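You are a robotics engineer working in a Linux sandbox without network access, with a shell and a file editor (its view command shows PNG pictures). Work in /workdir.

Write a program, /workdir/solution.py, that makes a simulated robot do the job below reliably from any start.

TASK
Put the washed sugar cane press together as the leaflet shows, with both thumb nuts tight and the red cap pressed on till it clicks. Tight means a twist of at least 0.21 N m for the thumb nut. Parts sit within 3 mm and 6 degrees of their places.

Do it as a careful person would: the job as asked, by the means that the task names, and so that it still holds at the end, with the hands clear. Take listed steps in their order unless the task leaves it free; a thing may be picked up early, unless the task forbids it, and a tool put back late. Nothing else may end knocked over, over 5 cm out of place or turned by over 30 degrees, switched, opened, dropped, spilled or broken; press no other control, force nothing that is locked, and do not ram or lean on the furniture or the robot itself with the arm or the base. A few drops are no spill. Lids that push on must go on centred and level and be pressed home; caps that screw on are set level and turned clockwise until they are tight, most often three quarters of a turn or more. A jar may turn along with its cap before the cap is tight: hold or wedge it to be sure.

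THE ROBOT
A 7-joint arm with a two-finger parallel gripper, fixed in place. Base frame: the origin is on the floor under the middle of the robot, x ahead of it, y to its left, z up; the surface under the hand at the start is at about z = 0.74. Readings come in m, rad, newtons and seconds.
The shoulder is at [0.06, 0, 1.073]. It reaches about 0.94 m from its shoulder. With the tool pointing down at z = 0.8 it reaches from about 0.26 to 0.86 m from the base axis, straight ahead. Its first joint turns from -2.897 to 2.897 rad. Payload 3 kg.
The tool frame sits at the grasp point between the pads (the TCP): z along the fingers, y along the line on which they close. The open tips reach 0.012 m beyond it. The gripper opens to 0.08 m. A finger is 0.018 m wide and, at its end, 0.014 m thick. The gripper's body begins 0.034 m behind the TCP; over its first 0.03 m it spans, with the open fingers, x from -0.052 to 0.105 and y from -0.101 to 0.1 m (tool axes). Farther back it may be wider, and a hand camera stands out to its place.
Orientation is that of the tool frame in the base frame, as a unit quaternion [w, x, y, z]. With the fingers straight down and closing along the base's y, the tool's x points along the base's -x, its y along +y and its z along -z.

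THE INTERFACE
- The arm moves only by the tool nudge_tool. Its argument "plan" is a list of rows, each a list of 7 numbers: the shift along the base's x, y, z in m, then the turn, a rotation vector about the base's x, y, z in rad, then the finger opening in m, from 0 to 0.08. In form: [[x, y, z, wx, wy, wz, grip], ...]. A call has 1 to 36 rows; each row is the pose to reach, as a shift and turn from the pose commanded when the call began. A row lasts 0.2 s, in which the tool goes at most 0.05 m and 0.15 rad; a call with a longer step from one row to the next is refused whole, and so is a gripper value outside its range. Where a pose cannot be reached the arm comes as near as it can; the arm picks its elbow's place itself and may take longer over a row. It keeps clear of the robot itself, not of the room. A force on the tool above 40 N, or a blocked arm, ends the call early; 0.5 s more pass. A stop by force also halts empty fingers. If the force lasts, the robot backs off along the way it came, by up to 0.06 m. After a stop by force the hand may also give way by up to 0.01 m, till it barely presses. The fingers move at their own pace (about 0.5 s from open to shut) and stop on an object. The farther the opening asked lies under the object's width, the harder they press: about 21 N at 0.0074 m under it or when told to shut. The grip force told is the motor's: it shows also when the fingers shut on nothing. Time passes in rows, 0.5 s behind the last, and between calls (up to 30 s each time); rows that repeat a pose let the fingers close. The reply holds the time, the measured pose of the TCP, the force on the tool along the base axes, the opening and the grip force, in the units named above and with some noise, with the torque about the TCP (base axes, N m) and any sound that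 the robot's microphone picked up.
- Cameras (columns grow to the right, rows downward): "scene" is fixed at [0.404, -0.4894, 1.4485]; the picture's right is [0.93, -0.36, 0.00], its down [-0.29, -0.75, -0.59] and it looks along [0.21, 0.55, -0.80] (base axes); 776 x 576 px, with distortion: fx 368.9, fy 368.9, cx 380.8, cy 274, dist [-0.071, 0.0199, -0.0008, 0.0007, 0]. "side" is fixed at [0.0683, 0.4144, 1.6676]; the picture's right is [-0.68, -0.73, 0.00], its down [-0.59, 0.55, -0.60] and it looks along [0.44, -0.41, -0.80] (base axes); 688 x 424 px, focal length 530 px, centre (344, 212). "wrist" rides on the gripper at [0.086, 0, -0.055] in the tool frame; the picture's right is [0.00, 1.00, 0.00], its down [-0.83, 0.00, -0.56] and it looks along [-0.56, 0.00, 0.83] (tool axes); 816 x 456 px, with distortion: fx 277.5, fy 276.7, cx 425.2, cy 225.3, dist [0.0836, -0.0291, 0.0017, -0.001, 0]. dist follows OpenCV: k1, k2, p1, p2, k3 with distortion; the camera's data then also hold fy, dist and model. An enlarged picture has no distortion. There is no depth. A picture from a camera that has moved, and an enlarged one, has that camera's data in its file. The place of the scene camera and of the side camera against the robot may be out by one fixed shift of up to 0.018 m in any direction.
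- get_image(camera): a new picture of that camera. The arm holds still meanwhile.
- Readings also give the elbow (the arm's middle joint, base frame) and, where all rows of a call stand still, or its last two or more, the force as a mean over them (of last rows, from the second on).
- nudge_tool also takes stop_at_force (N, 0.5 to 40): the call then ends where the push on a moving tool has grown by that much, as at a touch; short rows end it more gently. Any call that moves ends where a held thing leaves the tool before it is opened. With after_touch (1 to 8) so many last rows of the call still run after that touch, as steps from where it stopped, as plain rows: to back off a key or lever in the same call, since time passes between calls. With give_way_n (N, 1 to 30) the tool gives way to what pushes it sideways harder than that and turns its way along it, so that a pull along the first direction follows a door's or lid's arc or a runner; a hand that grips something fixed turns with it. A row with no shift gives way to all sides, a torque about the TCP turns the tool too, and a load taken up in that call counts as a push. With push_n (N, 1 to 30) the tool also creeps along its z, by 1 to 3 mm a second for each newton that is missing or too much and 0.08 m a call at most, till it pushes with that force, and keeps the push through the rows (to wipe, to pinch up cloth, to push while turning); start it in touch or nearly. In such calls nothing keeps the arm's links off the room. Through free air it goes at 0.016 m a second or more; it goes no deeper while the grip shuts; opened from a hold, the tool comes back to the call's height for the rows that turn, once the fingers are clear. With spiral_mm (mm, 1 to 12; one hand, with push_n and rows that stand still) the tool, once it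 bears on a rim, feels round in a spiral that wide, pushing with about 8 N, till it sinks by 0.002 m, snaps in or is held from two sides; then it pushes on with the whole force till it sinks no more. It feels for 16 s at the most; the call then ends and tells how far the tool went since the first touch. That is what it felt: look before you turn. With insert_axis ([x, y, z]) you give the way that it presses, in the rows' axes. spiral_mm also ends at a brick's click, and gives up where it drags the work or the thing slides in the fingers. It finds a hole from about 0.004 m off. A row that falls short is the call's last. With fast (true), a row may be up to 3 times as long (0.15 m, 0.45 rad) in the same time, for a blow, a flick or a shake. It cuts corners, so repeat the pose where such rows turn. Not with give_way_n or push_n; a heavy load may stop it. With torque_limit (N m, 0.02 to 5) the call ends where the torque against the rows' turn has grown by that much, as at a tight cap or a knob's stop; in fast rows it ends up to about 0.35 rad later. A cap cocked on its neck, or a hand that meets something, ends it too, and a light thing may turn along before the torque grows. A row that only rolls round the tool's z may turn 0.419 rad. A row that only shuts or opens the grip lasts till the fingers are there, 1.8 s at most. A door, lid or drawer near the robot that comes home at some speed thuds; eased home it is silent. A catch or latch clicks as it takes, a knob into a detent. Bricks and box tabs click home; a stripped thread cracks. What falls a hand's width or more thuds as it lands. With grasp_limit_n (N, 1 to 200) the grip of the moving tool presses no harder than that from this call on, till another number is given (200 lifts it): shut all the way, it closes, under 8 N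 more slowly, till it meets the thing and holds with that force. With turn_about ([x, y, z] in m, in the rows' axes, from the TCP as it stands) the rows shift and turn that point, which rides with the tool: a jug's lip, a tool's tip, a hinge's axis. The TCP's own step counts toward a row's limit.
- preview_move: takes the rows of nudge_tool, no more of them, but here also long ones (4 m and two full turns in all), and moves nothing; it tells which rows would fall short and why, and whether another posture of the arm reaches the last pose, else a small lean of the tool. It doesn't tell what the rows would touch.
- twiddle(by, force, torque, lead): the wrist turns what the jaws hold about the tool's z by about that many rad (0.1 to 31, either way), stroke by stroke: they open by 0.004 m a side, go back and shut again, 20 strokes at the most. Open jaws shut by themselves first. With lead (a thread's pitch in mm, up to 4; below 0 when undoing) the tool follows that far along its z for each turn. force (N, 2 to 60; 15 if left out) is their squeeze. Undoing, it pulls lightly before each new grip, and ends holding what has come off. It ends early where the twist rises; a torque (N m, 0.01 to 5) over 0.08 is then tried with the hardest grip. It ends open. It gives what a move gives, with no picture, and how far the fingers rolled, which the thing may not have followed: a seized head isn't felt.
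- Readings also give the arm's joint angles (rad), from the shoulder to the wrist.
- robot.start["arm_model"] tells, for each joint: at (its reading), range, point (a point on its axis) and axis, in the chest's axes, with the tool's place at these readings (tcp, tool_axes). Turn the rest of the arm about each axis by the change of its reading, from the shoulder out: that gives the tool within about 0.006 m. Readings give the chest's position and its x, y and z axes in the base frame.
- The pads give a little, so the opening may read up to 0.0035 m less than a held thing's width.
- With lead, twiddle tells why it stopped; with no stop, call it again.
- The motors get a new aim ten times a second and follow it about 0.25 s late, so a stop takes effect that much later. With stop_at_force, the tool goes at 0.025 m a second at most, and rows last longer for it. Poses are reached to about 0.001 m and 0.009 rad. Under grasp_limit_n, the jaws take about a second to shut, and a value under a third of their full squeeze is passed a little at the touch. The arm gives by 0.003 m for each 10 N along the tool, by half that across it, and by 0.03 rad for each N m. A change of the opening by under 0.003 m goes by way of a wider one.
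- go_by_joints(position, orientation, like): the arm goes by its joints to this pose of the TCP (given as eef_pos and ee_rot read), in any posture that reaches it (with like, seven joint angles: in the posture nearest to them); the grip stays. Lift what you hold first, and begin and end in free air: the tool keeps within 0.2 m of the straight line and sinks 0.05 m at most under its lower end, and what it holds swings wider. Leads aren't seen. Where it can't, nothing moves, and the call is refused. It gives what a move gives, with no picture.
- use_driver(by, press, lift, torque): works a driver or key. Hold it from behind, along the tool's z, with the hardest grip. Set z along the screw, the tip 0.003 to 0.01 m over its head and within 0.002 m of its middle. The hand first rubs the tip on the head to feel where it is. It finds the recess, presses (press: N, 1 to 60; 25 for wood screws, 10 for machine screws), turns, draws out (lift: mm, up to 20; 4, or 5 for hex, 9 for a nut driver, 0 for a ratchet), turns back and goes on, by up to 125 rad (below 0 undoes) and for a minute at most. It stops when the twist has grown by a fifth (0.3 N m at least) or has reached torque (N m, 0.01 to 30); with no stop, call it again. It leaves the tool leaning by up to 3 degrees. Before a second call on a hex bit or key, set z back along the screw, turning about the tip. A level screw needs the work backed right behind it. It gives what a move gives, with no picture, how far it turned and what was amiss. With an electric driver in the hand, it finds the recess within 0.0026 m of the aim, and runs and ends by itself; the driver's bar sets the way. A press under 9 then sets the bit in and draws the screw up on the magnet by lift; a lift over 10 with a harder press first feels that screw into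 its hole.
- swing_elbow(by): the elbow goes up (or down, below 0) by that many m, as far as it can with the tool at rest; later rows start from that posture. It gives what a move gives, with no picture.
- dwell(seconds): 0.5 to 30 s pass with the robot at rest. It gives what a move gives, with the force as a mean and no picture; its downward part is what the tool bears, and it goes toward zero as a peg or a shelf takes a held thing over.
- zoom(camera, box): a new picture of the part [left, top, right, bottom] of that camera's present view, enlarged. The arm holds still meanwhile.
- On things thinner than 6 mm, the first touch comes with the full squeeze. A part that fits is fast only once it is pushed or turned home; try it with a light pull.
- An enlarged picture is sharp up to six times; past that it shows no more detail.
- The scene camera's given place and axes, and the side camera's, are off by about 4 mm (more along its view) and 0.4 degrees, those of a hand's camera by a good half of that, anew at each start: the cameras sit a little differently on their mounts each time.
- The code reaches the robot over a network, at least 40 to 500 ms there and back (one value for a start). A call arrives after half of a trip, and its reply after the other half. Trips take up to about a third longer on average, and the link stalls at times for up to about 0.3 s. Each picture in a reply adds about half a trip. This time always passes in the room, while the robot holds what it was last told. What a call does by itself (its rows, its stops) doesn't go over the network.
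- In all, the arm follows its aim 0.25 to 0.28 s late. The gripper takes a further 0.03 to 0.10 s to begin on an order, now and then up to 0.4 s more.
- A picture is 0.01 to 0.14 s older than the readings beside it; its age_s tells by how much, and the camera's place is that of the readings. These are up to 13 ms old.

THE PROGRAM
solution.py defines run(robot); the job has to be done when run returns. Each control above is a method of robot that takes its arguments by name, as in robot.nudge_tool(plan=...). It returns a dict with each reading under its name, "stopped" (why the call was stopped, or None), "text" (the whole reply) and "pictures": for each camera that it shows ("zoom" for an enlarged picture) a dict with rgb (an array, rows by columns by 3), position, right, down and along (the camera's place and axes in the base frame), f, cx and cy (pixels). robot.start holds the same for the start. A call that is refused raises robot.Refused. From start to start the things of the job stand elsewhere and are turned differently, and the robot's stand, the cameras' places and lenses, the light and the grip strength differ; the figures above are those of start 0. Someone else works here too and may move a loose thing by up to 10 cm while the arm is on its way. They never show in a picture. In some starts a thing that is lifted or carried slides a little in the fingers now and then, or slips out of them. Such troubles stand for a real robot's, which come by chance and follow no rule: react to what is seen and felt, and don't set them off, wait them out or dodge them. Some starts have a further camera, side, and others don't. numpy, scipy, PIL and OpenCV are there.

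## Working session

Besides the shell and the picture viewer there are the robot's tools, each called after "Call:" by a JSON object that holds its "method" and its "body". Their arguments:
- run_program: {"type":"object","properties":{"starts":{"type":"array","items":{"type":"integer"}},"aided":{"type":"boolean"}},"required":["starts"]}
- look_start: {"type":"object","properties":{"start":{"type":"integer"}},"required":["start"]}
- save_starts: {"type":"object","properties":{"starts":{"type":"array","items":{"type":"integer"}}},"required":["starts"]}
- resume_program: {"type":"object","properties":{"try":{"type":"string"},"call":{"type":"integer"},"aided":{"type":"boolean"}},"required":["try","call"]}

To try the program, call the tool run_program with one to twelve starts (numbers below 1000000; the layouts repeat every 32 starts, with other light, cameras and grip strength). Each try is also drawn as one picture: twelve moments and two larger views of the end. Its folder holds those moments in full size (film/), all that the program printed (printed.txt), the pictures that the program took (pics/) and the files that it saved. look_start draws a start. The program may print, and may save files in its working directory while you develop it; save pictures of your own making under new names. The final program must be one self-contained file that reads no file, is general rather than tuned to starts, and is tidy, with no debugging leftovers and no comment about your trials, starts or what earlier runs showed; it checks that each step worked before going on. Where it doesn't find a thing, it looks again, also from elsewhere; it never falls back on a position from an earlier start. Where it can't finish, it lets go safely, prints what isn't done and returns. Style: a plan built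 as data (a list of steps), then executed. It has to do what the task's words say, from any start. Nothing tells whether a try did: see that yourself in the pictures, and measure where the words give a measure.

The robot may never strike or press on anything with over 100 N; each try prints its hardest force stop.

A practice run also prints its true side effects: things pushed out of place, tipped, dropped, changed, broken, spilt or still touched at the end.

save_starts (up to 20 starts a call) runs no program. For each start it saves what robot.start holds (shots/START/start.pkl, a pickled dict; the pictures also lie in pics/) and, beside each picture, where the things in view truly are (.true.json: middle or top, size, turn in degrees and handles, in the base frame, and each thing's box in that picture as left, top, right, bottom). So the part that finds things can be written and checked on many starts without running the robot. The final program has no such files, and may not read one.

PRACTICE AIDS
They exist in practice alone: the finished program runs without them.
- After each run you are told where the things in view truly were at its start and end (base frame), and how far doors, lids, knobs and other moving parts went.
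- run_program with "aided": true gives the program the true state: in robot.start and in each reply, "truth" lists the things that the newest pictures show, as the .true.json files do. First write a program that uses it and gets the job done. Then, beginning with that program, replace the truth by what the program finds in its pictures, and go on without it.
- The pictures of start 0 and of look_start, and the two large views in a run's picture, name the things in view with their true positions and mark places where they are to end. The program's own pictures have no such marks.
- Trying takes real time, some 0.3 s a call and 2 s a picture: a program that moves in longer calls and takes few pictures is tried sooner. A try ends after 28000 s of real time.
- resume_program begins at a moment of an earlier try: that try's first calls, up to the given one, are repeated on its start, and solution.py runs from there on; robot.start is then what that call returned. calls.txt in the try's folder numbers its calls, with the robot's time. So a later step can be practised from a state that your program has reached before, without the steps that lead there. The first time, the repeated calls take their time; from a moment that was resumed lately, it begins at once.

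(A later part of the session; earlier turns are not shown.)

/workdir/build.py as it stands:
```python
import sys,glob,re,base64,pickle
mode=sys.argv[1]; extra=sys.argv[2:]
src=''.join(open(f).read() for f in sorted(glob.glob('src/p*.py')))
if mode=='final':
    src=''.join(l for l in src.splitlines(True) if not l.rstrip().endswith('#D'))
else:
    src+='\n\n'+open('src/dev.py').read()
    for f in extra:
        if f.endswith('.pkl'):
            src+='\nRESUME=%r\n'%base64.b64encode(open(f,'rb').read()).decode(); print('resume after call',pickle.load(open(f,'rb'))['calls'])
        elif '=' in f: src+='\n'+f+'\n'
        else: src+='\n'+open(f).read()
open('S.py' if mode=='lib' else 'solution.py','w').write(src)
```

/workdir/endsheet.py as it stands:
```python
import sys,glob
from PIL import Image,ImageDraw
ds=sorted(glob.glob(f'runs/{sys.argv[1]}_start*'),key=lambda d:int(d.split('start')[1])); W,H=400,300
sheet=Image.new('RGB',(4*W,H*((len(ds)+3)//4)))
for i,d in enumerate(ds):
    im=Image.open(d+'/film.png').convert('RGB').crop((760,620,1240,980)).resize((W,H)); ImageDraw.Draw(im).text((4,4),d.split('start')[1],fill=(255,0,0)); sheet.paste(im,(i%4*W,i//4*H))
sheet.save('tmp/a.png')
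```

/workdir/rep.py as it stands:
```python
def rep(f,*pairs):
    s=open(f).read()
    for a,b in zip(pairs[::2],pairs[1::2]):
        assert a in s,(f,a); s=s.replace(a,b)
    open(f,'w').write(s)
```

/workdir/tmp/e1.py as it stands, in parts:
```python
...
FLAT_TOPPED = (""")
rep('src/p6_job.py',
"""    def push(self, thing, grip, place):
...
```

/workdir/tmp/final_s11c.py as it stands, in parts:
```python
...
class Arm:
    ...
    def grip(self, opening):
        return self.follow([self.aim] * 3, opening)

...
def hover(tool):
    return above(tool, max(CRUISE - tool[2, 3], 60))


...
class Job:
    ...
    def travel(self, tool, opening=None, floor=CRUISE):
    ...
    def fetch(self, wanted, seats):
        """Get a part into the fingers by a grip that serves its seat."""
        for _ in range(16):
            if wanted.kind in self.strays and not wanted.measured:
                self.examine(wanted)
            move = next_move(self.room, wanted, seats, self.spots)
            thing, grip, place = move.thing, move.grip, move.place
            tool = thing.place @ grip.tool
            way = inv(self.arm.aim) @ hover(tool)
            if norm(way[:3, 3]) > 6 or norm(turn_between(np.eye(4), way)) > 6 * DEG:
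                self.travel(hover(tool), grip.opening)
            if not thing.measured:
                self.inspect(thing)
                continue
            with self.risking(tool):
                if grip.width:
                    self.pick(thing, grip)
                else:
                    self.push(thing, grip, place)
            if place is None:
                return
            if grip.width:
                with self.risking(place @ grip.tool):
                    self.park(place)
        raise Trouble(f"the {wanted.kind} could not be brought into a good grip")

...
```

Call:
{"method": "run_program", "body": {"starts": [203,211,212,213,214,215,216,217,218,219,220], "aided": false}}

```text
start 203: the program ran to its end; ended at 1310 s after 431 calls; force stops 1, the hardest at 40 N; side effects: none; picture: runs/032_start203/film.png
truly, at the start (base frame, m): juice strainer middle [0.714, 0.233, 0.751], turned -39.0 degrees; bronze bushing middle [0.327, 0.158, 0.751], turned -72.0 degrees; bronze bushing middle [0.624, 0.269, 0.751], turned 164.0 degrees; bronze bushing middle [0.558, 0.26, 0.751], turned -44.0 degrees; short roller middle [0.213, 0.362, 0.793], turned 55.0 degrees; short roller middle [0.316, 0.522, 0.764], turned -166.0 degrees; long roller middle [0.225, 0.732, 0.802], turned -138.0 degrees; top plate middle [0.494, 0.464, 0.746], turned 145.0 degrees; gear middle [0.554, 0.175, 0.747], turned 41.0 degrees; gear middle [0.734, 0.061, 0.747], turned -36.0 degrees; gear middle [0.507, 0.032, 0.747], turned 157.0 degrees; crank middle [0.113, 0.521, 0.771], turned 106.0 degrees; thumb nut middle [0.244, 0.233, 0.746], turned -109.0 degrees; thumb nut middle [0.451, 0.125, 0.746], turned 107.0 degrees; crank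 cap middle [0.636, 0.102, 0.748], turned -88.0 degrees
truly, at the end (base frame, m): juice strainer middle [0.361, 0.332, 0.792], turned -60.0 degrees; bronze bushing middle [0.447, 0.368, 0.793], turned 10.0 degrees; bronze bushing middle [0.396, 0.419, 0.793], turned -167.0 degrees; bronze bushing middle [0.399, 0.371, 0.793], turned -156.0 degrees; short roller middle [0.396, 0.419, 0.839], turned 38.0 degrees; short roller middle [0.447, 0.368, 0.839], turned -38.0 degrees; long roller middle [0.399, 0.371, 0.849], turned -105.0 degrees; top plate middle [0.41, 0.382, 0.867], turned -45.0 degrees; gear middle [0.399, 0.371, 0.88], turned 137.0 degrees; gear middle [0.448, 0.368, 0.88], turned 83.0 degrees; gear middle [0.397, 0.419, 0.88], turned -144.0 degrees; crank middle [0.387, 0.324, 0.916], turned -105.0 degrees; thumb nut middle [0.472, 0.32, 0.879], turned -57.0 degrees; thumb nut middle [0.348, 0.444, 0.879], turned 71.0 degrees; crank cap middle [0.399, 0.37, 0.91], turned -139.0 degrees; leaflet middle [0.562, 0.638, 0.873], turned -45.0 degrees
bushing: the bushing slipped out of the fingers
The press is put together.

start 211: the program ran to its end; ended at 1102 s after 372 calls; force stops 0; side effects: none; picture: runs/032_start211/film.png
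truly, at the start (base frame, m): juice strainer middle [0.742, 0.015, 0.751], turned -119.0 degrees; bronze bushing middle [0.658, 0.246, 0.751], turned -101.0 degrees; bronze bushing middle [0.815, 0.087, 0.751], turned 9.0 degrees; bronze bushing middle [0.543, 0.104, 0.751], turned 149.0 degrees; short roller middle [0.493, 0.488, 0.793], turned -99.0 degrees; short roller middle [0.17, 0.325, 0.793], turned 16.0 degrees; long roller middle [0.583, 0.404, 0.802], turned 13.0 degrees; top plate middle [0.1, 0.632, 0.746], turned 25.0 degrees; gear middle [0.443, 0.081, 0.747], turned 19.0 degrees; gear middle [0.55, -0.058, 0.747], turned 113.0 degrees; gear middle [0.709, 0.133, 0.747], turned 123.0 degrees; crank middle [0.287, 0.364, 0.771], turned 25.0 degrees; thumb nut middle [0.606, 0.111, 0.746], turned 47.0 degrees; thumb nut middle [0.791, -0.08, 0.746], turned -29.0 degrees; crank cap middle [0.369, 0.21, 0.748], turned 162.0 degrees
truly, at the end (base frame, m): juice strainer middle [0.431, 0.262, 0.792], turned -106.0 degrees; bronze bushing middle [0.47, 0.3, 0.793], turned -44.0 degrees; bronze bushing middle [0.518, 0.298, 0.793], turned 99.0 degrees; bronze bushing middle [0.466, 0.348, 0.793], turned -155.0 degrees; short roller middle [0.466, 0.348, 0.839], turned -57.0 degrees; short roller middle [0.518, 0.298, 0.839], turned -4.0 degrees; long roller middle [0.47, 0.3, 0.849], turned -46.0 degrees; top plate middle [0.481, 0.311, 0.867], turned -45.0 degrees; gear middle [0.47, 0.3, 0.88], turned 74.0 degrees; gear middle [0.518, 0.298, 0.88], turned 54.0 degrees; gear middle [0.466, 0.348, 0.88], turned -171.0 degrees; crank middle [0.457, 0.254, 0.916], turned -106.0 degrees; thumb nut middle [0.419, 0.373, 0.879], turned 33.0 degrees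; thumb nut middle [0.543, 0.249, 0.879], turned 97.0 degrees; crank cap middle [0.47, 0.3, 0.91], turned -117.0 degrees; leaflet middle [0.751, 0.469, 0.873], turned -47.0 degrees
nut: the fingers did not close on the nut
The press is put together.

start 212: the program ran to its end; ended at 1012 s after 320 calls; force stops 0; side effects: none; picture: runs/032_start212/film.png
truly, at the start (base frame, m): juice strainer middle [0.655, -0.005, 0.751], turned 151.0 degrees; bronze bushing middle [0.712, 0.234, 0.751], turned 34.0 degrees; bronze bushing middle [0.53, 0.142, 0.751], turned -121.0 degrees; bronze bushing middle [0.79, 0.189, 0.751], turned 0.0 degrees; short roller middle [0.13, 0.411, 0.793], turned -148.0 degrees; short roller middle [0.471, 0.7, 0.793], turned -164.0 degrees; long roller middle [0.599, 0.448, 0.802], turned -176.0 degrees; top plate middle [0.243, 0.491, 0.746], turned -69.0 degrees; gear middle [0.706, -0.074, 0.747], turned -3.0 degrees; gear middle [0.612, 0.203, 0.747], turned 50.0 degrees; gear middle [0.66, 0.386, 0.747], turned 56.0 degrees; crank middle [0.394, 0.225, 0.771], turned 70.0 degrees; thumb nut middle [0.449, 0.162, 0.746], turned -112.0 degrees; thumb nut middle [0.73, 0.156, 0.746], turned -167.0 degrees; crank cap middle [0.584, 0.068, 0.748], turned -29.0 degrees
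truly, at the end (base frame, m): juice strainer middle [0.467, 0.298, 0.792], turned 132.0 degrees; bronze bushing middle [0.502, 0.384, 0.793], turned 79.0 degrees; bronze bushing middle [0.505, 0.335, 0.793], turned -97.0 degrees; bronze bushing middle [0.553, 0.332, 0.793], turned 99.0 degrees; short roller middle [0.503, 0.384, 0.839], turned -147.0 degrees; short roller middle [0.554, 0.332, 0.839], turned 175.0 degrees; long roller middle [0.505, 0.335, 0.848], turned -164.0 degrees; top plate middle [0.516, 0.346, 0.867], turned -45.0 degrees; gear middle [0.554, 0.332, 0.88], turned 114.0 degrees; gear middle [0.503, 0.384, 0.88], turned 36.0 degrees; gear middle [0.505, 0.335, 0.88], turned 13.0 degrees; crank middle [0.493, 0.289, 0.916], turned -105.0 degrees; thumb nut middle [0.454, 0.409, 0.879], turned -147.0 degrees; thumb nut middle [0.578, 0.284, 0.879], turned -125.0 degrees; crank cap middle [0.505, 0.335, 0.91], turned -8.0 degrees; leaflet middle [0.718, 0.549, 0.873], turned -48.0 degrees
The press is put together.

start 213: the program ran to its end; ended at 1985 s after 549 calls; force stops 0; side effects: none; picture: runs/032_start213/film.png
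truly, at the start (base frame, m): juice strainer middle [0.399, 0.158, 0.751], turned -173.0 degrees; bronze bushing middle [0.731, 0.062, 0.751], turned -64.0 degrees; bronze bushing middle [0.847, 0.167, 0.751], turned 1.0 degrees; bronze bushing middle [0.648, 0.255, 0.751], turned -108.0 degrees; short roller middle [0.105, 0.552, 0.793], turned 45.0 degrees; short roller middle [0.496, 0.543, 0.793], turned -132.0 degrees; long roller middle [0.329, 0.705, 0.802], turned -6.0 degrees; top plate middle [0.216, 0.561, 0.746], turned -48.0 degrees; gear middle [0.597, 0.183, 0.747], turned 14.0 degrees; gear middle [0.648, 0.103, 0.747], turned 145.0 degrees; gear middle [0.549, 0.459, 0.747], turned -96.0 degrees; crank middle [0.207, 0.362, 0.771], turned -155.0 degrees; thumb nut middle [0.463, 0.223, 0.746], turned 65.0 degrees; thumb nut middle [0.351, 0.22, 0.746], turned -132.0 degrees; crank cap middle [0.752, 0.15, 0.748], turned 155.0 degrees
truly, at the end (base frame, m): juice strainer middle [0.431, 0.332, 0.792], turned 164.0 degrees; bronze bushing middle [0.467, 0.42, 0.793], turned -12.0 degrees; bronze bushing middle [0.518, 0.368, 0.793], turned 112.0 degrees; bronze bushing middle [0.47, 0.371, 0.793], turned -118.0 degrees; short roller middle [0.518, 0.368, 0.839], turned 5.0 degrees; short roller middle [0.467, 0.42, 0.839], turned -94.0 degrees; long roller middle [0.353, 0.287, 0.799], turned 123.0 degrees; top plate middle [0.349, 0.261, 0.753], turned -54.0 degrees; gear middle [0.597, 0.183, 0.747], turned 14.0 degrees; gear middle [0.648, 0.103, 0.747], turned 145.0 degrees; gear middle [0.685, 0.305, 0.747], turned 144.0 degrees; crank middle [0.207, 0.362, 0.771], turned -155.0 degrees; thumb nut middle [0.459, 0.107, 0.746], turned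 59.0 degrees; thumb nut middle [0.345, 0.216, 0.746], turned -132.0 degrees; crank cap middle [0.752, 0.15, 0.748], turned 155.0 degrees; roller holder middle [0.29, 0.615, 0.75], turned -45.0 degrees
plate: the plate slipped out of the fingers
plate: the hand finds no way to grip the plate
plate: the hand finds no way to grip the plate
plate: the hand finds no way to grip the plate
plate: the hand finds no way to grip the plate
plate: the hand finds no way to grip the plate
plate: the hand finds no way to grip the plate
plate: the hand finds no way to grip the plate
plate: the hand finds no way to grip the plate
plate: the hand finds no way to grip the plate
plate: the hand finds no way to grip the plate
plate: the hand finds no way to grip the plate
Giving up: the plate could not be fitted. Not done: plate, nut, nut, gear, gear, gear, crank, cap.

start 214: the program ran to its end; ended at 1229 s after 343 calls; force stops 0; side effects: none; picture: runs/032_start214/film.png
truly, at the start (base frame, m): juice strainer middle [0.628, 0.184, 0.751], turned -153.0 degrees; bronze bushing middle [0.43, 0.238, 0.751], turned 143.0 degrees; bronze bushing middle [0.421, 0.399, 0.751], turned 146.0 degrees; bronze bushing middle [0.474, 0.192, 0.751], turned -56.0 degrees; short roller middle [0.284, 0.84, 0.793], turned 68.0 degrees; short roller middle [0.091, 0.682, 0.793], turned -24.0 degrees; long roller middle [0.033, 0.761, 0.802], turned -135.0 degrees; top plate middle [0.096, 0.561, 0.746], turned -135.0 degrees; gear middle [0.73, 0.232, 0.747], turned 178.0 degrees; gear middle [0.632, 0.37, 0.747], turned 129.0 degrees; gear middle [0.352, 0.206, 0.747], turned -112.0 degrees; crank middle [-0.024, 0.605, 0.771], turned 40.0 degrees; thumb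 nut middle [0.548, 0.446, 0.746], turned -174.0 degrees; thumb nut middle [0.455, 0.437, 0.746], turned 118.0 degrees; crank cap middle [0.673, 0.292, 0.748], turned -143.0 degrees
truly, at the end (base frame, m): juice strainer middle [0.289, 0.473, 0.792], turned -163.0 degrees; bronze bushing middle [0.325, 0.561, 0.793], turned 173.0 degrees; bronze bushing middle [0.328, 0.512, 0.793], turned 156.0 degrees; bronze bushing middle [0.376, 0.51, 0.793], turned 34.0 degrees; short roller middle [0.376, 0.51, 0.839], turned 52.0 degrees; short roller middle [0.325, 0.561, 0.839], turned -27.0 degrees; long roller middle [0.328, 0.513, 0.848], turned -103.0 degrees; top plate middle [0.339, 0.524, 0.867], turned -45.0 degrees; gear middle [0.376, 0.51, 0.88], turned -126.0 degrees; gear middle [0.325, 0.561, 0.88], turned 156.0 degrees; gear middle [0.328, 0.513, 0.88], turned 136.0 degrees; crank middle [0.317, 0.466, 0.916], turned -104.0 degrees; thumb nut middle [0.277, 0.586, 0.879], turned 168.0 degrees; thumb nut middle [0.401, 0.461, 0.879], turned 2.0 degrees; crank cap middle [0.328, 0.513, 0.91], turned 179.0 degrees; leaflet middle [0.572, 0.71, 0.873], turned -45.0 degrees
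The press is put together.

start 215: the program ran to its end; ended at 1288 s after 373 calls; force stops 0; side effects: none; picture: runs/032_start215/film.png
truly, at the start (base frame, m): juice strainer middle [0.672, 0.307, 0.751], turned -38.0 degrees; bronze bushing middle [0.666, 0.114, 0.751], turned 73.0 degrees; bronze bushing middle [0.599, 0.101, 0.751], turned -90.0 degrees; bronze bushing middle [0.553, 0.047, 0.751], turned -21.0 degrees; short roller middle [0.404, 0.719, 0.762], turned 107.0 degrees; short roller middle [0.528, 0.517, 0.793], turned -163.0 degrees; long roller middle [0.42, 0.549, 0.802], turned 79.0 degrees; top plate middle [0.183, 0.492, 0.746], turned -6.0 degrees; gear middle [0.364, 0.238, 0.747], turned -91.0 degrees; gear middle [0.815, 0.137, 0.747], turned 4.0 degrees; gear middle [0.605, 0.262, 0.747], turned -177.0 degrees; crank middle [0.275, 0.331, 0.771], turned -73.0 degrees; thumb nut middle [0.53, 0.43, 0.746], turned -143.0 degrees; thumb nut middle [0.515, 0.154, 0.746], turned 87.0 degrees; crank cap middle [0.636, 0.19, 0.748], turned 17.0 degrees
truly, at the end (base frame, m): juice strainer middle [0.431, 0.333, 0.792], turned -18.0 degrees; bronze bushing middle [0.466, 0.419, 0.793], turned 133.0 degrees; bronze bushing middle [0.469, 0.37, 0.793], turned -130.0 degrees; bronze bushing middle [0.518, 0.368, 0.793], turned 83.0 degrees; short roller middle [0.517, 0.368, 0.839], turned 171.0 degrees; short roller middle [0.466, 0.42, 0.839], turned -171.0 degrees; long roller middle [0.469, 0.371, 0.849], turned 75.0 degrees; top plate middle [0.48, 0.382, 0.867], turned -45.0 degrees; gear middle [0.466, 0.42, 0.88], turned 6.0 degrees; gear middle [0.517, 0.368, 0.88], turned 115.0 degrees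; gear middle [0.469, 0.371, 0.88], turned 74.0 degrees; crank middle [0.457, 0.324, 0.916], turned -105.0 degrees; thumb nut middle [0.418, 0.444, 0.879], turned -151.0 degrees; thumb nut middle [0.543, 0.32, 0.879], turned 161.0 degrees; crank cap middle [0.469, 0.371, 0.91], turned 117.0 degrees; leaflet middle [0.73, 0.539, 0.873], turned -40.0 degrees
nut: the fingers did not close on the nut
The press is put together.

start 216: the program ran to its end; ended at 1530 s after 525 calls; force stops 0; side effects: none; picture: runs/032_start216/film.png
truly, at the start (base frame, m): juice strainer middle [0.606, 0.037, 0.751], turned -42.0 degrees; bronze bushing middle [0.391, 0.316, 0.751], turned 126.0 degrees; bronze bushing middle [0.471, 0.127, 0.751], turned 75.0 degrees; bronze bushing middle [0.691, 0.042, 0.751], turned 167.0 degrees; short roller middle [0.193, 0.627, 0.793], turned 151.0 degrees; short roller middle [0.387, 0.805, 0.793], turned 88.0 degrees; long roller middle [0.585, 0.547, 0.802], turned -179.0 degrees; top plate middle [0.261, 0.468, 0.746], turned -66.0 degrees; gear middle [0.707, 0.223, 0.747], turned 168.0 degrees; gear middle [0.805, -0.04, 0.747], turned -154.0 degrees; gear middle [0.645, 0.111, 0.747], turned 92.0 degrees; crank middle [0.469, 0.238, 0.771], turned -69.0 degrees; thumb nut middle [0.783, 0.163, 0.746], turned 146.0 degrees; thumb nut middle [0.618, 0.266, 0.746], turned -98.0 degrees; crank cap middle [0.761, 0.038, 0.748], turned 39.0 degrees
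truly, at the end (base frame, m): juice strainer middle [0.502, 0.332, 0.792], turned -44.0 degrees; bronze bushing middle [0.54, 0.37, 0.793], turned 151.0 degrees; bronze bushing middle [0.538, 0.419, 0.793], turned 112.0 degrees; bronze bushing middle [0.589, 0.368, 0.793], turned -73.0 degrees; short roller middle [0.538, 0.418, 0.839], turned 153.0 degrees; short roller middle [0.588, 0.368, 0.839], turned 56.0 degrees; long roller middle [0.54, 0.37, 0.848], turned -166.0 degrees; top plate middle [0.552, 0.382, 0.867], turned -45.0 degrees; gear middle [0.54, 0.37, 0.88], turned 134.0 degrees; gear middle [0.588, 0.368, 0.88], turned -64.0 degrees; gear middle [0.538, 0.418, 0.88], turned 96.0 degrees; crank middle [0.527, 0.324, 0.916], turned -106.0 degrees; thumb nut middle [0.614, 0.32, 0.879], turned 132.0 degrees; thumb nut middle [0.489, 0.444, 0.879], turned -11.0 degrees; crank cap middle [0.54, 0.37, 0.91], turned 158.0 degrees; leaflet middle [0.779, 0.561, 0.873], turned -45.0 degrees
strainer: the strainer slipped out of the fingers
bushing: the fingers did not close on the bushing
gear: the gear slipped out of the fingers
gear: the gear slipped out of the fingers
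The press is put together.

start 217: the program ran to its end; ended at 1261 s after 409 calls; force stops 0; side effects: none; picture: runs/032_start217/film.png
truly, at the start (base frame, m): juice strainer middle [0.797, 0.234, 0.751], turned 45.0 degrees; bronze bushing middle [0.538, 0.206, 0.751], turned -122.0 degrees; bronze bushing middle [0.603, 0.151, 0.751], turned 133.0 degrees; bronze bushing middle [0.699, 0.445, 0.751], turned 21.0 degrees; short roller middle [0.617, 0.469, 0.793], turned 45.0 degrees; short roller middle [0.483, 0.749, 0.762], turned -73.0 degrees; long roller middle [0.361, 0.321, 0.802], turned 98.0 degrees; top plate middle [0.215, 0.393, 0.746], turned 143.0 degrees; gear middle [0.771, -0.005, 0.747], turned -60.0 degrees; gear middle [0.617, 0.001, 0.747], turned -60.0 degrees; gear middle [0.691, 0.233, 0.747], turned -167.0 degrees; crank middle [0.138, 0.589, 0.771], turned -24.0 degrees; thumb nut middle [0.576, 0.085, 0.746], turned -106.0 degrees; thumb nut middle [0.433, 0.175, 0.746], turned -109.0 degrees; crank cap middle [0.758, 0.4, 0.748], turned -23.0 degrees
truly, at the end (base frame, m): juice strainer middle [0.502, 0.333, 0.792], turned 25.0 degrees; bronze bushing middle [0.538, 0.419, 0.793], turned -173.0 degrees; bronze bushing middle [0.589, 0.368, 0.793], turned -145.0 degrees; bronze bushing middle [0.54, 0.37, 0.793], turned 103.0 degrees; short roller middle [0.538, 0.419, 0.839], turned 85.0 degrees; short roller middle [0.264, 0.566, 0.762], turned 170.0 degrees; long roller middle [0.361, 0.321, 0.802], turned 98.0 degrees; top plate middle [0.215, 0.393, 0.746], turned 143.0 degrees; gear middle [0.771, -0.005, 0.747], turned -60.0 degrees; gear middle [0.617, 0.001, 0.747], turned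 -60.0 degrees; gear middle [0.691, 0.233, 0.747], turned -167.0 degrees; crank middle [0.138, 0.589, 0.771], turned -24.0 degrees; thumb nut middle [0.576, 0.085, 0.746], turned -106.0 degrees; thumb nut middle [0.433, 0.175, 0.746], turned -109.0 degrees; crank cap middle [0.758, 0.4, 0.748], turned -23.0 degrees; roller holder middle [0.389, 0.67, 0.75], turned -73.0 degrees
short roller: the fingers met something on their way down to the short roller
short roller: the fingers met something on their way down to the short roller
short roller: the arm was held up on its way (it fell short)
short roller: the arm was held up on its way (it fell short)
short roller: the arm was held up on its way (it fell short)
short roller: the arm was held up on its way (it fell short)
short roller: the arm was held up on its way (it fell short)
short roller: the arm was held up on its way (it fell short)
short roller: the arm was held up on its way (it fell short)
short roller: the arm was held up on its way (it fell short)
short roller: the arm was held up on its way (it fell short)
short roller: the arm was held up on its way (it fell short)
Giving up: the short roller could not be fitted. Not done: short roller, long roller, plate, nut, nut, gear, gear, gear, crank, cap.

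start 218: the program ran to its end; ended at 1142 s after 366 calls; force stops 0; side effects: none; picture: runs/032_start218/film.png
truly, at the start (base frame, m): juice strainer middle [0.705, 0.265, 0.751], turned 9.0 degrees; bronze bushing middle [0.582, 0.109, 0.751], turned -147.0 degrees; bronze bushing middle [0.418, 0.308, 0.751], turned 46.0 degrees; bronze bushing middle [0.607, 0.041, 0.751], turned 55.0 degrees; short roller middle [0.654, 0.446, 0.793], turned 10.0 degrees; short roller middle [0.23, 0.497, 0.793], turned 168.0 degrees; long roller middle [0.333, 0.462, 0.802], turned 178.0 degrees; top plate middle [0.245, 0.609, 0.746], turned 138.0 degrees; gear middle [0.569, 0.487, 0.747], turned 160.0 degrees; gear middle [0.817, 0.087, 0.747], turned 100.0 degrees; gear middle [0.631, 0.23, 0.747], turned 37.0 degrees; crank middle [0.287, 0.363, 0.771], turned -53.0 degrees; thumb nut middle [0.731, 0.176, 0.746], turned 99.0 degrees; thumb nut middle [0.601, 0.319, 0.746], turned -114.0 degrees; crank cap middle [0.521, 0.155, 0.748], turned -71.0 degrees
truly, at the end (base frame, m): juice strainer middle [0.467, 0.368, 0.792], turned 9.0 degrees; bronze bushing middle [0.503, 0.454, 0.793], turned -90.0 degrees; bronze bushing middle [0.505, 0.406, 0.793], turned -73.0 degrees; bronze bushing middle [0.553, 0.403, 0.793], turned 165.0 degrees; short roller middle [0.503, 0.454, 0.839], turned 39.0 degrees; short roller middle [0.553, 0.403, 0.839], turned 145.0 degrees; long roller middle [0.505, 0.406, 0.849], turned -165.0 degrees; top plate middle [0.516, 0.417, 0.867], turned -45.0 degrees; gear middle [0.505, 0.406, 0.88], turned 135.0 degrees; gear middle [0.553, 0.403, 0.88], turned 25.0 degrees; gear middle [0.502, 0.454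, 0.88], turned 36.0 degrees; crank middle [0.493, 0.36, 0.916], turned -105.0 degrees; thumb nut middle [0.578, 0.355, 0.879], turned 120.0 degrees; thumb nut middle [0.454, 0.479, 0.879], turned 146.0 degrees; crank cap middle [0.506, 0.406, 0.91], turned 9.0 degrees; leaflet middle [0.72, 0.635, 0.873], turned -46.0 degrees
The press is put together.

start 219: the program ran to its end; ended at 1434 s after 457 calls; force stops 1, the hardest at 40 N; side effects: none; picture: runs/032_start219/film.png
truly, at the start (base frame, m): juice strainer middle [0.662, 0.069, 0.751], turned -41.0 degrees; bronze bushing middle [0.352, 0.345, 0.751], turned -24.0 degrees; bronze bushing middle [0.715, 0.357, 0.751], turned 65.0 degrees; bronze bushing middle [0.597, 0.158, 0.751], turned -60.0 degrees; short roller middle [0.092, 0.675, 0.762], turned -38.0 degrees; short roller middle [0.257, 0.492, 0.793], turned -32.0 degrees; long roller middle [0.261, 0.854, 0.762], turned -38.0 degrees; top plate middle [0.225, 0.344, 0.746], turned 150.0 degrees; gear middle [0.473, 0.17, 0.747], turned 62.0 degrees; gear middle [0.783, 0.296, 0.747], turned -145.0 degrees; gear middle [0.554, 0.374, 0.747], turned 28.0 degrees; crank middle [0.105, 0.551, 0.771], turned -129.0 degrees; thumb nut middle [0.398, 0.283, 0.746], turned 116.0 degrees; thumb nut middle [0.518, 0.047, 0.746], turned -21.0 degrees; crank cap middle [0.519, 0.298, 0.748], turned -41.0 degrees
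truly, at the end (base frame, m): juice strainer middle [0.361, 0.404, 0.792], turned -41.0 degrees; bronze bushing middle [0.447, 0.439, 0.793], turned 112.0 degrees; bronze bushing middle [0.399, 0.442, 0.793], turned 66.0 degrees; bronze bushing middle [0.396, 0.49, 0.793], turned -5.0 degrees; short roller middle [0.447, 0.439, 0.839], turned -159.0 degrees; short roller middle [0.396, 0.49, 0.839], turned -57.0 degrees; long roller middle [0.399, 0.442, 0.849], turned -45.0 degrees; top plate middle [0.41, 0.453, 0.867], turned -45.0 degrees; gear middle [0.399, 0.442, 0.88], turned -46.0 degrees; gear middle [0.448, 0.439, 0.88], turned -36.0 degrees; gear middle [0.396, 0.49, 0.88], turned -53.0 degrees; crank middle [0.387, 0.395, 0.916], turned -105.0 degrees; thumb nut middle [0.348, 0.515, 0.879], turned -108.0 degrees; thumb nut middle [0.472, 0.39, 0.879], turned -47.0 degrees; crank cap middle [0.399, 0.442, 0.91], turned -142.0 degrees; leaflet middle [0.591, 0.654, 0.873], turned -55.0 degrees
plate: the fingers did not close on the gear
The press is put together.

start 220: the program ran to its end; ended at 1128 s after 398 calls; force stops 0; side effects: none; picture: runs/032_start220/film.png
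truly, at the start (base frame, m): juice strainer middle [0.72, 0.268, 0.751], turned 136.0 degrees; bronze bushing middle [0.578, 0.447, 0.751], turned 122.0 degrees; bronze bushing middle [0.49, 0.144, 0.751], turned -99.0 degrees; bronze bushing middle [0.418, 0.195, 0.751], turned 5.0 degrees; short roller middle [0.184, 0.515, 0.793], turned -84.0 degrees; short roller middle [0.451, 0.544, 0.793], turned -52.0 degrees; long roller middle [0.315, 0.474, 0.802], turned -61.0 degrees; top plate middle [0.268, 0.35, 0.746], turned -60.0 degrees; gear middle [0.783, 0.188, 0.747], turned 132.0 degrees; gear middle [0.69, 0.059, 0.747], turned -1.0 degrees; gear middle [0.587, 0.269, 0.747], turned -106.0 degrees; crank middle [0.095, 0.468, 0.771], turned -79.0 degrees; thumb nut middle [0.641, -0.016, 0.746], turned 11.0 degrees; thumb nut middle [0.607, 0.346, 0.746], turned 146.0 degrees; crank cap middle [0.498, 0.22, 0.748], turned 42.0 degrees
truly, at the end (base frame, m): juice strainer middle [0.432, 0.332, 0.792], turned 117.0 degrees; bronze bushing middle [0.47, 0.37, 0.793], turned 157.0 degrees; bronze bushing middle [0.519, 0.368, 0.793], turned -9.0 degrees; bronze bushing middle [0.467, 0.419, 0.793], turned 44.0 degrees; short roller middle [0.519, 0.368, 0.839], turned -123.0 degrees; short roller middle [0.468, 0.419, 0.839], turned -52.0 degrees; long roller middle [0.47, 0.37, 0.849], turned -45.0 degrees; top plate middle [0.481, 0.382, 0.867], turned -45.0 degrees; gear middle [0.468, 0.419, 0.88], turned -174.0 degrees; gear middle [0.519, 0.368, 0.88], turned 115.0 degrees; gear middle [0.47, 0.37, 0.88], turned 73.0 degrees; crank middle [0.457, 0.324, 0.916], turned -105.0 degrees; thumb nut middle [0.543, 0.32, 0.879], turned 87.0 degrees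; thumb nut middle [0.419, 0.444, 0.879], turned -90.0 degrees; crank cap middle [0.47, 0.37, 0.91], turned 1.0 degrees; leaflet middle [0.708, 0.58, 0.873], turned -47.0 degrees
The press is put together.
```

```bash
cd /workdir; cat src/p4_arm.py | sed -n 1,180p; tail -70 runs/032_start217/calls.txt | tr '\n' ';'; python3 -c "
from PIL import Image
a=Image.open('runs/032_start217/film.png');b=Image.open('runs/032_start213/film.png')
c=Image.new('RGB',(a.width*2,a.height));c.paste(a,(0,0));c.paste(b,(a.width,0));c.resize((2000,781)).save('tmp/b.png')"
```

```text
# ---------------------------------------------------------------- the arm

DOWN = turn(y=np.pi)
ROLL_MIDDLE, ROLL_SWING = 45 * DEG, 159 * DEG
SHORT = "it fell short"


def azimuth(place):
    return heading(place[:3, 3] - SHOULDER)


def posture(tool):
    """A tool pose as the arm feels it: its lean (outward frame) and its roll from the outward line."""
    axes = turn(z=-azimuth(tool)) @ tool @ DOWN
    sideways = np.cross((0, 0, 1), axes[:3, 2])
    lean = unit(sideways) * tilt(axes)
    roll = heading((turn(*-lean) @ axes)[:3, 0])
    return lean, ROLL_MIDDLE + wrap(roll - ROLL_MIDDLE)


def wrist(tool):
    axis, outward = tool[:3, 2], turn(z=azimuth(tool))[:3, 0]
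    return tool[:3, 3] - 207 * axis - 88 * unit(outward - axis * (outward @ axis))


def stretch(tool):
    return norm(wrist(tool) - SHOULDER)


def reachable(tool):
    lean, roll = posture(tool)
    return 228 < stretch(tool) < 711 and abs(roll - ROLL_MIDDLE) < ROLL_SWING - 0.5 * abs(lean[0])


def awkward(tool):
    """A cost that grows with a sideways lean and toward the limits of the wrist's roll and of the reach."""
    lean, roll = posture(tool)
    return (lean[0] / 0.6) ** 2 + ((roll - ROLL_MIDDLE) / ROLL_SWING) ** 4 + (max(stretch(tool) - 690, 0) / 12) ** 2


def within_reach(tool):
    excess = stretch(tool) - np.clip(stretch(tool), 228, 711)
    return pose(-excess * unit(wrist(tool) - SHOULDER) * (1, 1, 0)) @ tool


def between(start, end):
    """Poses from start to end, a row apart, that roll the way the wrist allows and keep off the stand."""
    (lean0, roll0), (lean1, roll1) = posture(start), posture(end)
    swing = abs(roll1 - roll0 + wrap(azimuth(end) - azimuth(start))) + norm(lean1 - lean0)
    count = int(max(norm(end[:3, 3] - start[:3, 3]) / 32, swing / 0.125)) + 1
    nearest = min(320, *(norm((each[:3, 3] - SHOULDER)[:2]) for each in (start, end)))
    poses = []
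    for share in np.arange(1, count + 1) / count:
        place = start[:3, 3] + share * (end[:3, 3] - start[:3, 3])
        outward = (place - SHOULDER)[:2]
        place[:2] = SHOULDER[:2] + unit(outward) * max(norm(outward), nearest)
        poses.append(pose(place) @ turn(z=heading(outward)) @ turn(*(lean0 + share * (lean1 - lean0)))
                     @ turn(z=roll0 + share * (roll1 - roll0)) @ DOWN)
    return poses


def viewpoint(target, facing, slant, distance):
    """The tool's pose at which the camera looks at a target, by slant from straight down."""
    aim = turn(z=facing) @ turn(y=-slant) @ DOWN
    tool = turn(z=facing) @ turn(y=26 * DEG - slant) @ DOWN
    return pose(target - distance * aim[:3, 2] - tool[:3, :3] @ MOUNT[:3, 3]) @ tool


class Arm:
    """The robot's controls, in the frame in which the hand camera reports its place."""

    def __init__(self, robot):
        self.robot = robot
        self.fix = np.eye(4)
        self.reply = robot.start
        self.sounds = ""
        self.opening = 80.0
        self.wide = View(robot.start["pictures"]["wrist"])
        self.skew = np.zeros(3)
        self.skew = (self.wide.reported @ inv(MOUNT) - self.tool)[:3, 3]
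        self.aim = self.tool

    @property
    def tool(self):
        w, x, y, z = self.reply["ee_rot"]
        return pose(1000 * np.array(self.reply["eef_pos"]) - TABLE + self.skew,
                    Rotation.from_quat((x, y, z, w)).as_matrix())

    @property
    def gap(self):
        return 1000 * self.reply["grip_width"]

    @property
    def heard_click(self):
        return "snap" in self.sounds or "click" in self.sounds

    def call(self, control, **arguments):
        self.reply = getattr(self.robot, control)(**arguments)
        self.sounds += "".join(row for row in self.reply["text"].splitlines() if row.startswith("heard"))
        trace_call(self, control, arguments)  #D
        return self.reply["stopped"]

    def follow(self, poses, opening=None, **options):
        """Go through the poses. Gives the reason if the arm was stopped on its way."""
        self.opening = self.opening if opening is None else float(np.clip(opening, 0, 80))
        poses = self.spaced(poses)
        while poses:
            rows = []
            for target in poses[:36]:
                rotation = turn_between(self.aim, target)
                if norm(rotation) > 2.9:
                    break
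                rows.append([*((target - self.aim)[:3, 3] / 1000).tolist(), *rotation.tolist(),
                             self.opening / 1000])
            stopped = self.call("nudge_tool", plan=rows, **options)
            self.aim, poses = poses[len(rows) - 1], poses[len(rows):]
            if stopped or "push_n" in options or norm((self.tool - self.aim)[:3, 3]) > 6 \
                    or norm(turn_between(self.tool, self.aim)) > 0.06:
                self.aim = self.tool
                return stopped or (None if "push_n" in options else SHORT)
        return None

    def spaced(self, poses):
        """The poses, with more put in where a step would be too long for one row."""
        last, result = self.aim, []
        for target in poses:
            move, rotation = (target - last)[:3, 3], turn_between(last, target)
            count = int(max(norm(move) / 48, norm(rotation) / 0.145)) + 1
            result += [pose(last[:3, 3] + k / count * move, turn(*k / count * rotation)[:3, :3] @ last[:3, :3])
                       for k in range(1, count + 1)]
            last = target
        return result

    def grip(self, opening):
        return self.follow([self.aim] * 3, opening)

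    def settle(self, target, within, point=np.eye(4)):
        """Work off the sideways miss that the joints' friction leaves, for a point that rides with the tool."""
        for _ in range(4):
            miss = ((target - self.tool) @ point)[:2, 3]
            if norm(miss) < within:
                break
            self.follow([shift(*0.8 * miss) @ self.aim] * 2)

    @property
    def winding(self):
        """How far the first and third joints have turned against each other."""
        return abs(self.reply["joint angles"][2])

    def unwind(self):
        """Bring the elbow back over the line from the shoulder to the hand."""
        if self.winding > 1.2:
            self.follow([within_reach(shift(z=max(360 - self.aim[2, 3], 0)) @ self.aim)])
            joints = self.reply["joint angles"]
            like = [float(azimuth(self.tool)), 0.0, 0.0, joints[3], 0.0, joints[5], joints[6]]
            with suppress(self.robot.Refused):
                self.call("go_by_joints", position=list(self.reply["eef_pos"]),
                          orientation=list(self.reply["ee_rot"]), like=like)
            self.aim = self.tool
        elif self.winding > 0.5:
            self.call("swing_elbow", by=0.2)

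    def picture(self, camera="wrist"):
        picture = self.robot.get_image(camera=camera)["pictures"][camera]
        trace_picture(self, picture)  #D
        return View(picture, self.fix, self.gap) if camera == "wrist" else View(picture)

    def zoom(self, points, border=8.0):
        """An enlarged picture of the hand camera that shows these points and border mm around them."""
        self.wide.pose = self.tool @ MOUNT @ self.fix
        pixels = self.wide.project(points)
        middle = np.clip((pixels.min(axis=0) + pixels.max(axis=0)) / 2, 20, self.wide.size - 20)
        half = np.ptp(pixels, axis=0) / 2 + border * self.wide.scale(points.mean(axis=0))
        half = np.maximum(half, self.wide.size / 12)
        box = [*np.maximum(middle - half, 0), *np.minimum(middle + half, self.wide.size)]
        picture = self.robot.zoom(camera="wrist", box=[round(side) for side in box])["pictures"]["zoom"]
        trace_picture(self, picture)  #D
        return View(picture, self.fix, self.gap)
340 1023.0 s nudge_tool;341 1025.6 s nudge_tool;342 1025.8 s get_image;343 1027.6 s swing_elbow;344 1031.2 s nudge_tool;345 1031.4 s get_image;346 1035.1 s nudge_tool;347 1035.3 s get_image;348 1039.0 s nudge_tool;349 1039.2 s get_image;350 1042.2 s nudge_tool;351 1042.5 s get_image;352 1046.1 s nudge_tool;353 1046.4 s get_image;354 1050.0 s nudge_tool;355 1050.3 s get_image;356 1053.9 s nudge_tool;357 1054.2 s get_image;358 1091.6 s nudge_tool;359 1093.8 s nudge_tool;360 1095.1 s nudge_tool;361 1096.5 s nudge_tool;362 1097.6 s nudge_tool;363 1105.0 s nudge_tool;364 1106.7 s nudge_tool;365 1106.9 s get_image;366 1108.4 s swing_elbow;367 1111.9 s nudge_tool;368 1112.2 s get_image;369 1115.8 s nudge_tool;370 1116.1 s get_image;371 1119.7 s nudge_tool;372 1119.9 s get_image;373 1122.8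 s nudge_tool;374 1123.0 s get_image;375 1126.5 s nudge_tool;376 1126.7 s get_image;377 1130.4 s nudge_tool;378 1130.7 s get_image;379 1134.6 s nudge_tool;380 1134.8 s get_image;381 1172.3 s nudge_tool;382 1173.6 s nudge_tool;383 1175.0 s nudge_tool;384 1176.3 s nudge_tool;385 1177.3 s nudge_tool;386 1184.8 s nudge_tool;387 1188.5 s nudge_tool;388 1188.8 s get_image;389 1190.5 s swing_elbow;390 1194.0 s nudge_tool;391 1194.2 s get_image;392 1197.9 s nudge_tool;393 1198.1 s get_image;394 1201.8 s nudge_tool;395 1202.0 s get_image;396 1205.1 s nudge_tool;397 1205.3 s get_image;398 1209.0 s nudge_tool;399 1209.2 s get_image;400 1212.7 s nudge_tool;401 1212.9 s get_image;402 1216.4 s nudge_tool;403 1216.6 s get_image;404 1253.9 s nudge_tool;405 1256.3 s nudge_tool;406 1257.7 s nudge_tool;407 1259.1 s nudge_tool;408 1260.0 s nudge_tool;409 1261.0 s nudge_tool;
```

View /workdir/tmp/b.png

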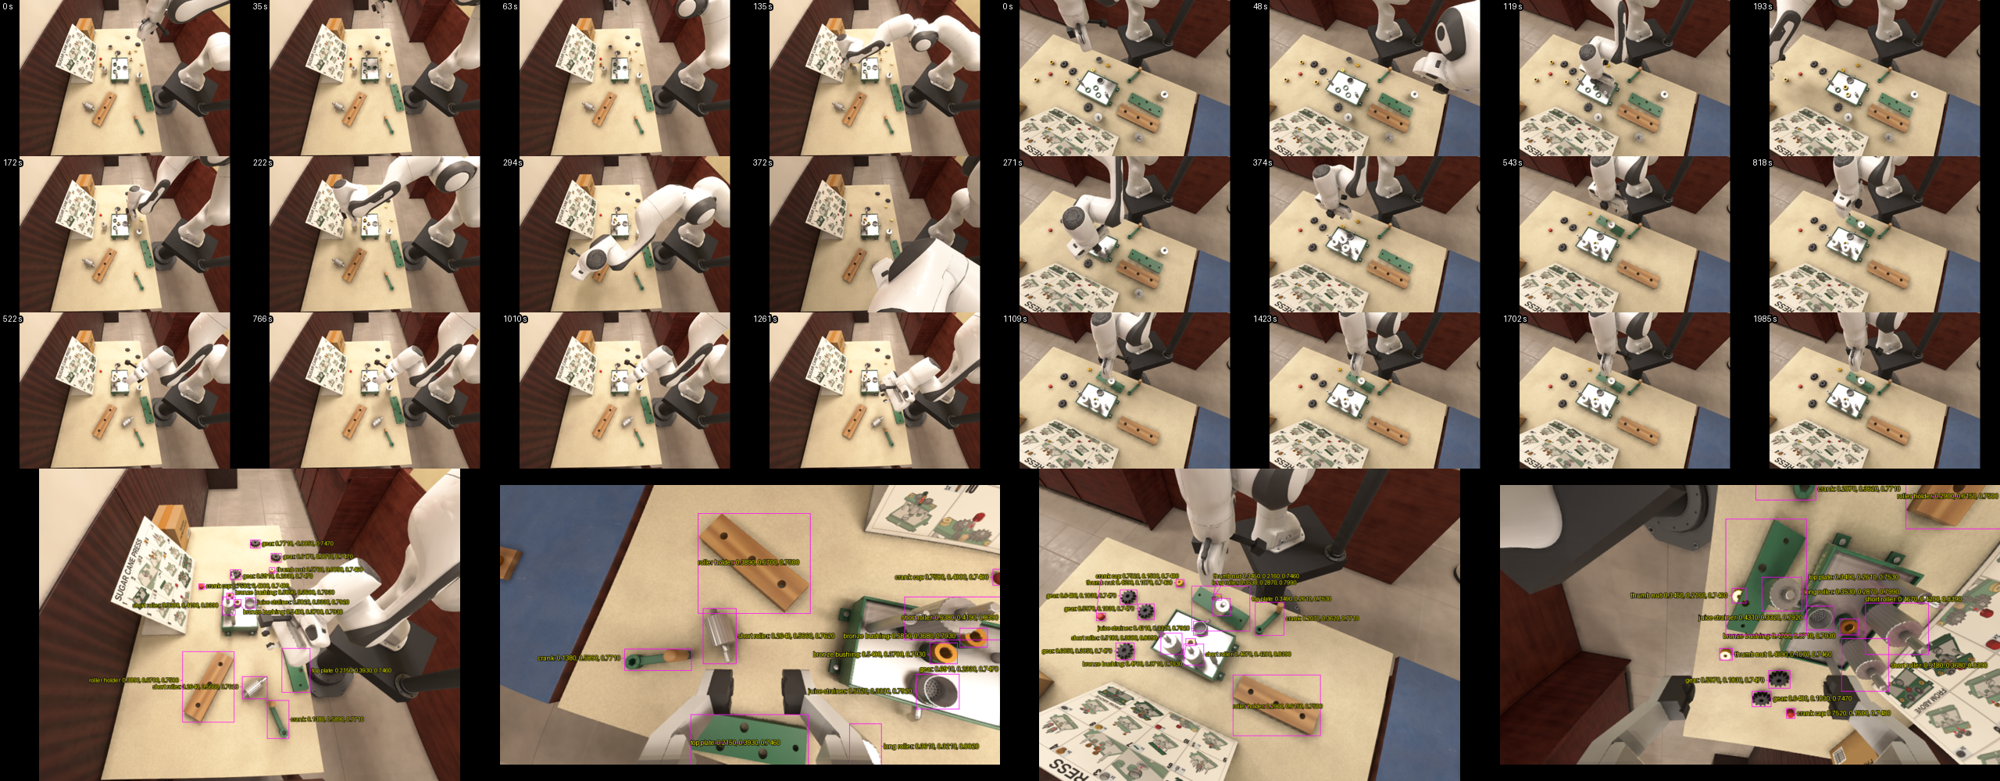

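```bash
cd /workdir && python3 - <<'E'
from rep import rep
rep('src/p6_job.py',"""                self.travel(hover(tool), grip.opening)
""","""                try:
                    self.travel(hover(tool), grip.opening)
                except Trouble:
                    self.shunned.append(tool)
                    raise
""")
E
python3 build.py final && diff solution.py tmp/final_s11c.py; python3 -c "import solution; print('imports')" && cp solution.py tmp/final_s11d.py
```

```text
1772,1776c1772
<                 try:
<                     self.travel(hover(tool), grip.opening)
<                 except Trouble:
<                     self.shunned.append(tool)
<                     raise
---
>                 self.travel(hover(tool), grip.opening)
imports
```

Call:
{"method": "run_program", "body": {"starts": [221,222,223], "aided": false}}

```text
start 221: the program ran to its end; ended at 1016 s after 349 calls; force stops 0; side effects: none; picture: runs/033_start221/film.png
truly, at the start (base frame, m): juice strainer middle [0.898, -0.068, 0.751], turned -143.0 degrees; bronze bushing middle [0.713, -0.117, 0.751], turned 114.0 degrees; bronze bushing middle [0.77, 0.117, 0.751], turned -133.0 degrees; bronze bushing middle [0.323, 0.215, 0.751], turned 0.0 degrees; short roller middle [0.52, 0.598, 0.793], turned -88.0 degrees; short roller middle [0.695, 0.352, 0.793], turned 4.0 degrees; long roller middle [0.564, 0.442, 0.802], turned 44.0 degrees; top plate middle [0.342, 0.301, 0.746], turned -45.0 degrees; gear middle [0.658, -0.032, 0.747], turned -99.0 degrees; gear middle [0.907, 0.071, 0.747], turned -137.0 degrees; gear middle [0.526, 0.103, 0.747], turned -135.0 degrees; crank middle [0.203, 0.415, 0.771], turned 0.0 degrees; thumb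 nut middle [0.677, 0.056, 0.746], turned 117.0 degrees; thumb nut middle [0.733, 0.172, 0.746], turned -101.0 degrees; crank cap middle [0.644, 0.127, 0.748], turned -180.0 degrees; roller holder middle [0.396, 0.509, 0.75], turned -45.0 degrees
truly, at the end (base frame, m): juice strainer middle [0.537, 0.226, 0.792], turned -104.0 degrees; bronze bushing middle [0.624, 0.262, 0.793], turned 160.0 degrees; bronze bushing middle [0.576, 0.265, 0.793], turned 168.0 degrees; bronze bushing middle [0.573, 0.313, 0.793], turned 50.0 degrees; short roller middle [0.624, 0.262, 0.839], turned -124.0 degrees; short roller middle [0.573, 0.313, 0.839], turned 33.0 degrees; long roller middle [0.576, 0.265, 0.849], turned 16.0 degrees; top plate middle [0.587, 0.276, 0.867], turned -45.0 degrees; gear middle [0.573, 0.313, 0.88], turned -25.0 degrees; gear middle [0.624, 0.262, 0.88], turned -68.0 degrees; gear middle [0.576, 0.265, 0.88], turned -106.0 degrees; crank middle [0.564, 0.219, 0.916], turned -104.0 degrees; thumb nut middle [0.649, 0.214, 0.879], turned 67.0 degrees; thumb nut middle [0.525, 0.338, 0.879], turned 146.0 degrees; crank cap middle [0.576, 0.265, 0.91], turned 131.0 degrees; leaflet middle [0.818, 0.462, 0.873], turned -47.0 degrees
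The press is put together.

start 222: the program ran to its end; ended at 1254 s after 367 calls; force stops 0; side effects: none; picture: runs/033_start222/film.png
truly, at the start (base frame, m): juice strainer middle [0.607, 0.155, 0.751], turned -67.0 degrees; bronze bushing middle [0.507, 0.196, 0.751], turned 151.0 degrees; bronze bushing middle [0.563, 0.076, 0.751], turned 37.0 degrees; bronze bushing middle [0.599, 0.49, 0.751], turned 122.0 degrees; short roller middle [0.739, 0.343, 0.793], turned 51.0 degrees; short roller middle [0.34, 0.728, 0.793], turned -160.0 degrees; long roller middle [0.518, 0.581, 0.802], turned -75.0 degrees; top plate middle [0.371, 0.486, 0.746], turned -45.0 degrees; gear middle [0.776, 0.025, 0.747], turned -93.0 degrees; gear middle [0.901, 0.14, 0.747], turned -169.0 degrees; gear middle [0.727, -0.107, 0.747], turned -146.0 degrees; crank middle [0.285, 0.395, 0.771], turned 83.0 degrees; thumb nut middle [0.689, -0.018, 0.746], turned 117.0 degrees; thumb nut middle [0.675, 0.119, 0.746], turned 81.0 degrees; crank cap middle [0.87, -0.032, 0.748], turned -115.0 degrees; roller holder middle [0.431, 0.544, 0.75], turned -45.0 degrees
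truly, at the end (base frame, m): juice strainer middle [0.573, 0.261, 0.792], turned -76.0 degrees; bronze bushing middle [0.611, 0.3, 0.793], turned -173.0 degrees; bronze bushing middle [0.66, 0.298, 0.793], turned 132.0 degrees; bronze bushing middle [0.609, 0.349, 0.793], turned -129.0 degrees; short roller middle [0.609, 0.349, 0.839], turned 94.0 degrees; short roller middle [0.66, 0.298, 0.839], turned 176.0 degrees; long roller middle [0.611, 0.3, 0.849], turned -45.0 degrees; top plate middle [0.623, 0.311, 0.867], turned -45.0 degrees; gear middle [0.611, 0.3, 0.88], turned 14.0 degrees; gear middle [0.66, 0.298, 0.88], turned -6.0 degrees; gear middle [0.609, 0.349, 0.88], turned -86.0 degrees; crank middle [0.599, 0.253, 0.916], turned -104.0 degrees; thumb nut middle [0.684, 0.249, 0.879], turned 87.0 degrees; thumb nut middle [0.56, 0.373, 0.879], turned 14.0 degrees; crank cap middle [0.611, 0.3, 0.91], turned -107.0 degrees; leaflet middle [0.877, 0.444, 0.873], turned -38.0 degrees
The press is put together.

start 223: the program ran to its end; ended at 1184 s after 391 calls; force stops 0; side effects: none; picture: runs/033_start223/film.png
truly, at the start (base frame, m): juice strainer middle [0.769, 0.086, 0.751], turned 118.0 degrees; bronze bushing middle [0.509, 0.138, 0.751], turned 33.0 degrees; bronze bushing middle [0.481, 0.288, 0.751], turned 100.0 degrees; bronze bushing middle [0.567, 0.295, 0.751], turned 113.0 degrees; short roller middle [0.482, 0.622, 0.793], turned -76.0 degrees; short roller middle [0.284, 0.436, 0.793], turned -150.0 degrees; long roller middle [0.383, 0.742, 0.802], turned -37.0 degrees; top plate middle [0.226, 0.608, 0.746], turned -36.0 degrees; gear middle [0.697, 0.429, 0.747], turned -31.0 degrees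; gear middle [0.718, 0.223, 0.747], turned -138.0 degrees; gear middle [0.609, 0.492, 0.747], turned 139.0 degrees; crank middle [0.073, 0.578, 0.771], turned 67.0 degrees; thumb nut middle [0.547, 0.239, 0.746], turned -46.0 degrees; thumb nut middle [0.632, 0.092, 0.746], turned -74.0 degrees; crank cap middle [0.372, 0.396, 0.748], turned -164.0 degrees
truly, at the end (base frame, m): juice strainer middle [0.431, 0.402, 0.792], turned 110.0 degrees; bronze bushing middle [0.518, 0.439, 0.793], turned 123.0 degrees; bronze bushing middle [0.47, 0.441, 0.793], turned 120.0 degrees; bronze bushing middle [0.467, 0.49, 0.793], turned 110.0 degrees; short roller middle [0.467, 0.49, 0.839], turned -81.0 degrees; short roller middle [0.518, 0.438, 0.839], turned -159.0 degrees; long roller middle [0.47, 0.441, 0.848], turned -104.0 degrees; top plate middle [0.481, 0.452, 0.867], turned -45.0 degrees; gear middle [0.47, 0.441, 0.88], turned 74.0 degrees; gear middle [0.518, 0.438, 0.88], turned 144.0 degrees; gear middle [0.467, 0.49, 0.88], turned -24.0 degrees; crank middle [0.458, 0.394, 0.916], turned -104.0 degrees; thumb nut middle [0.419, 0.515, 0.879], turned -125.0 degrees; thumb nut middle [0.543, 0.39, 0.879], turned -100.0 degrees; crank cap middle [0.47, 0.441, 0.91], turned -58.0 degrees; leaflet middle [0.679, 0.676, 0.873], turned -44.0 degrees
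gear: the fingers did not close on the gear
The press is put together.
```

```bash
cd /workdir && python3 endsheet.py 033; cmp solution.py runs/033_start221/solution.py && echo same
```

```text
same
```

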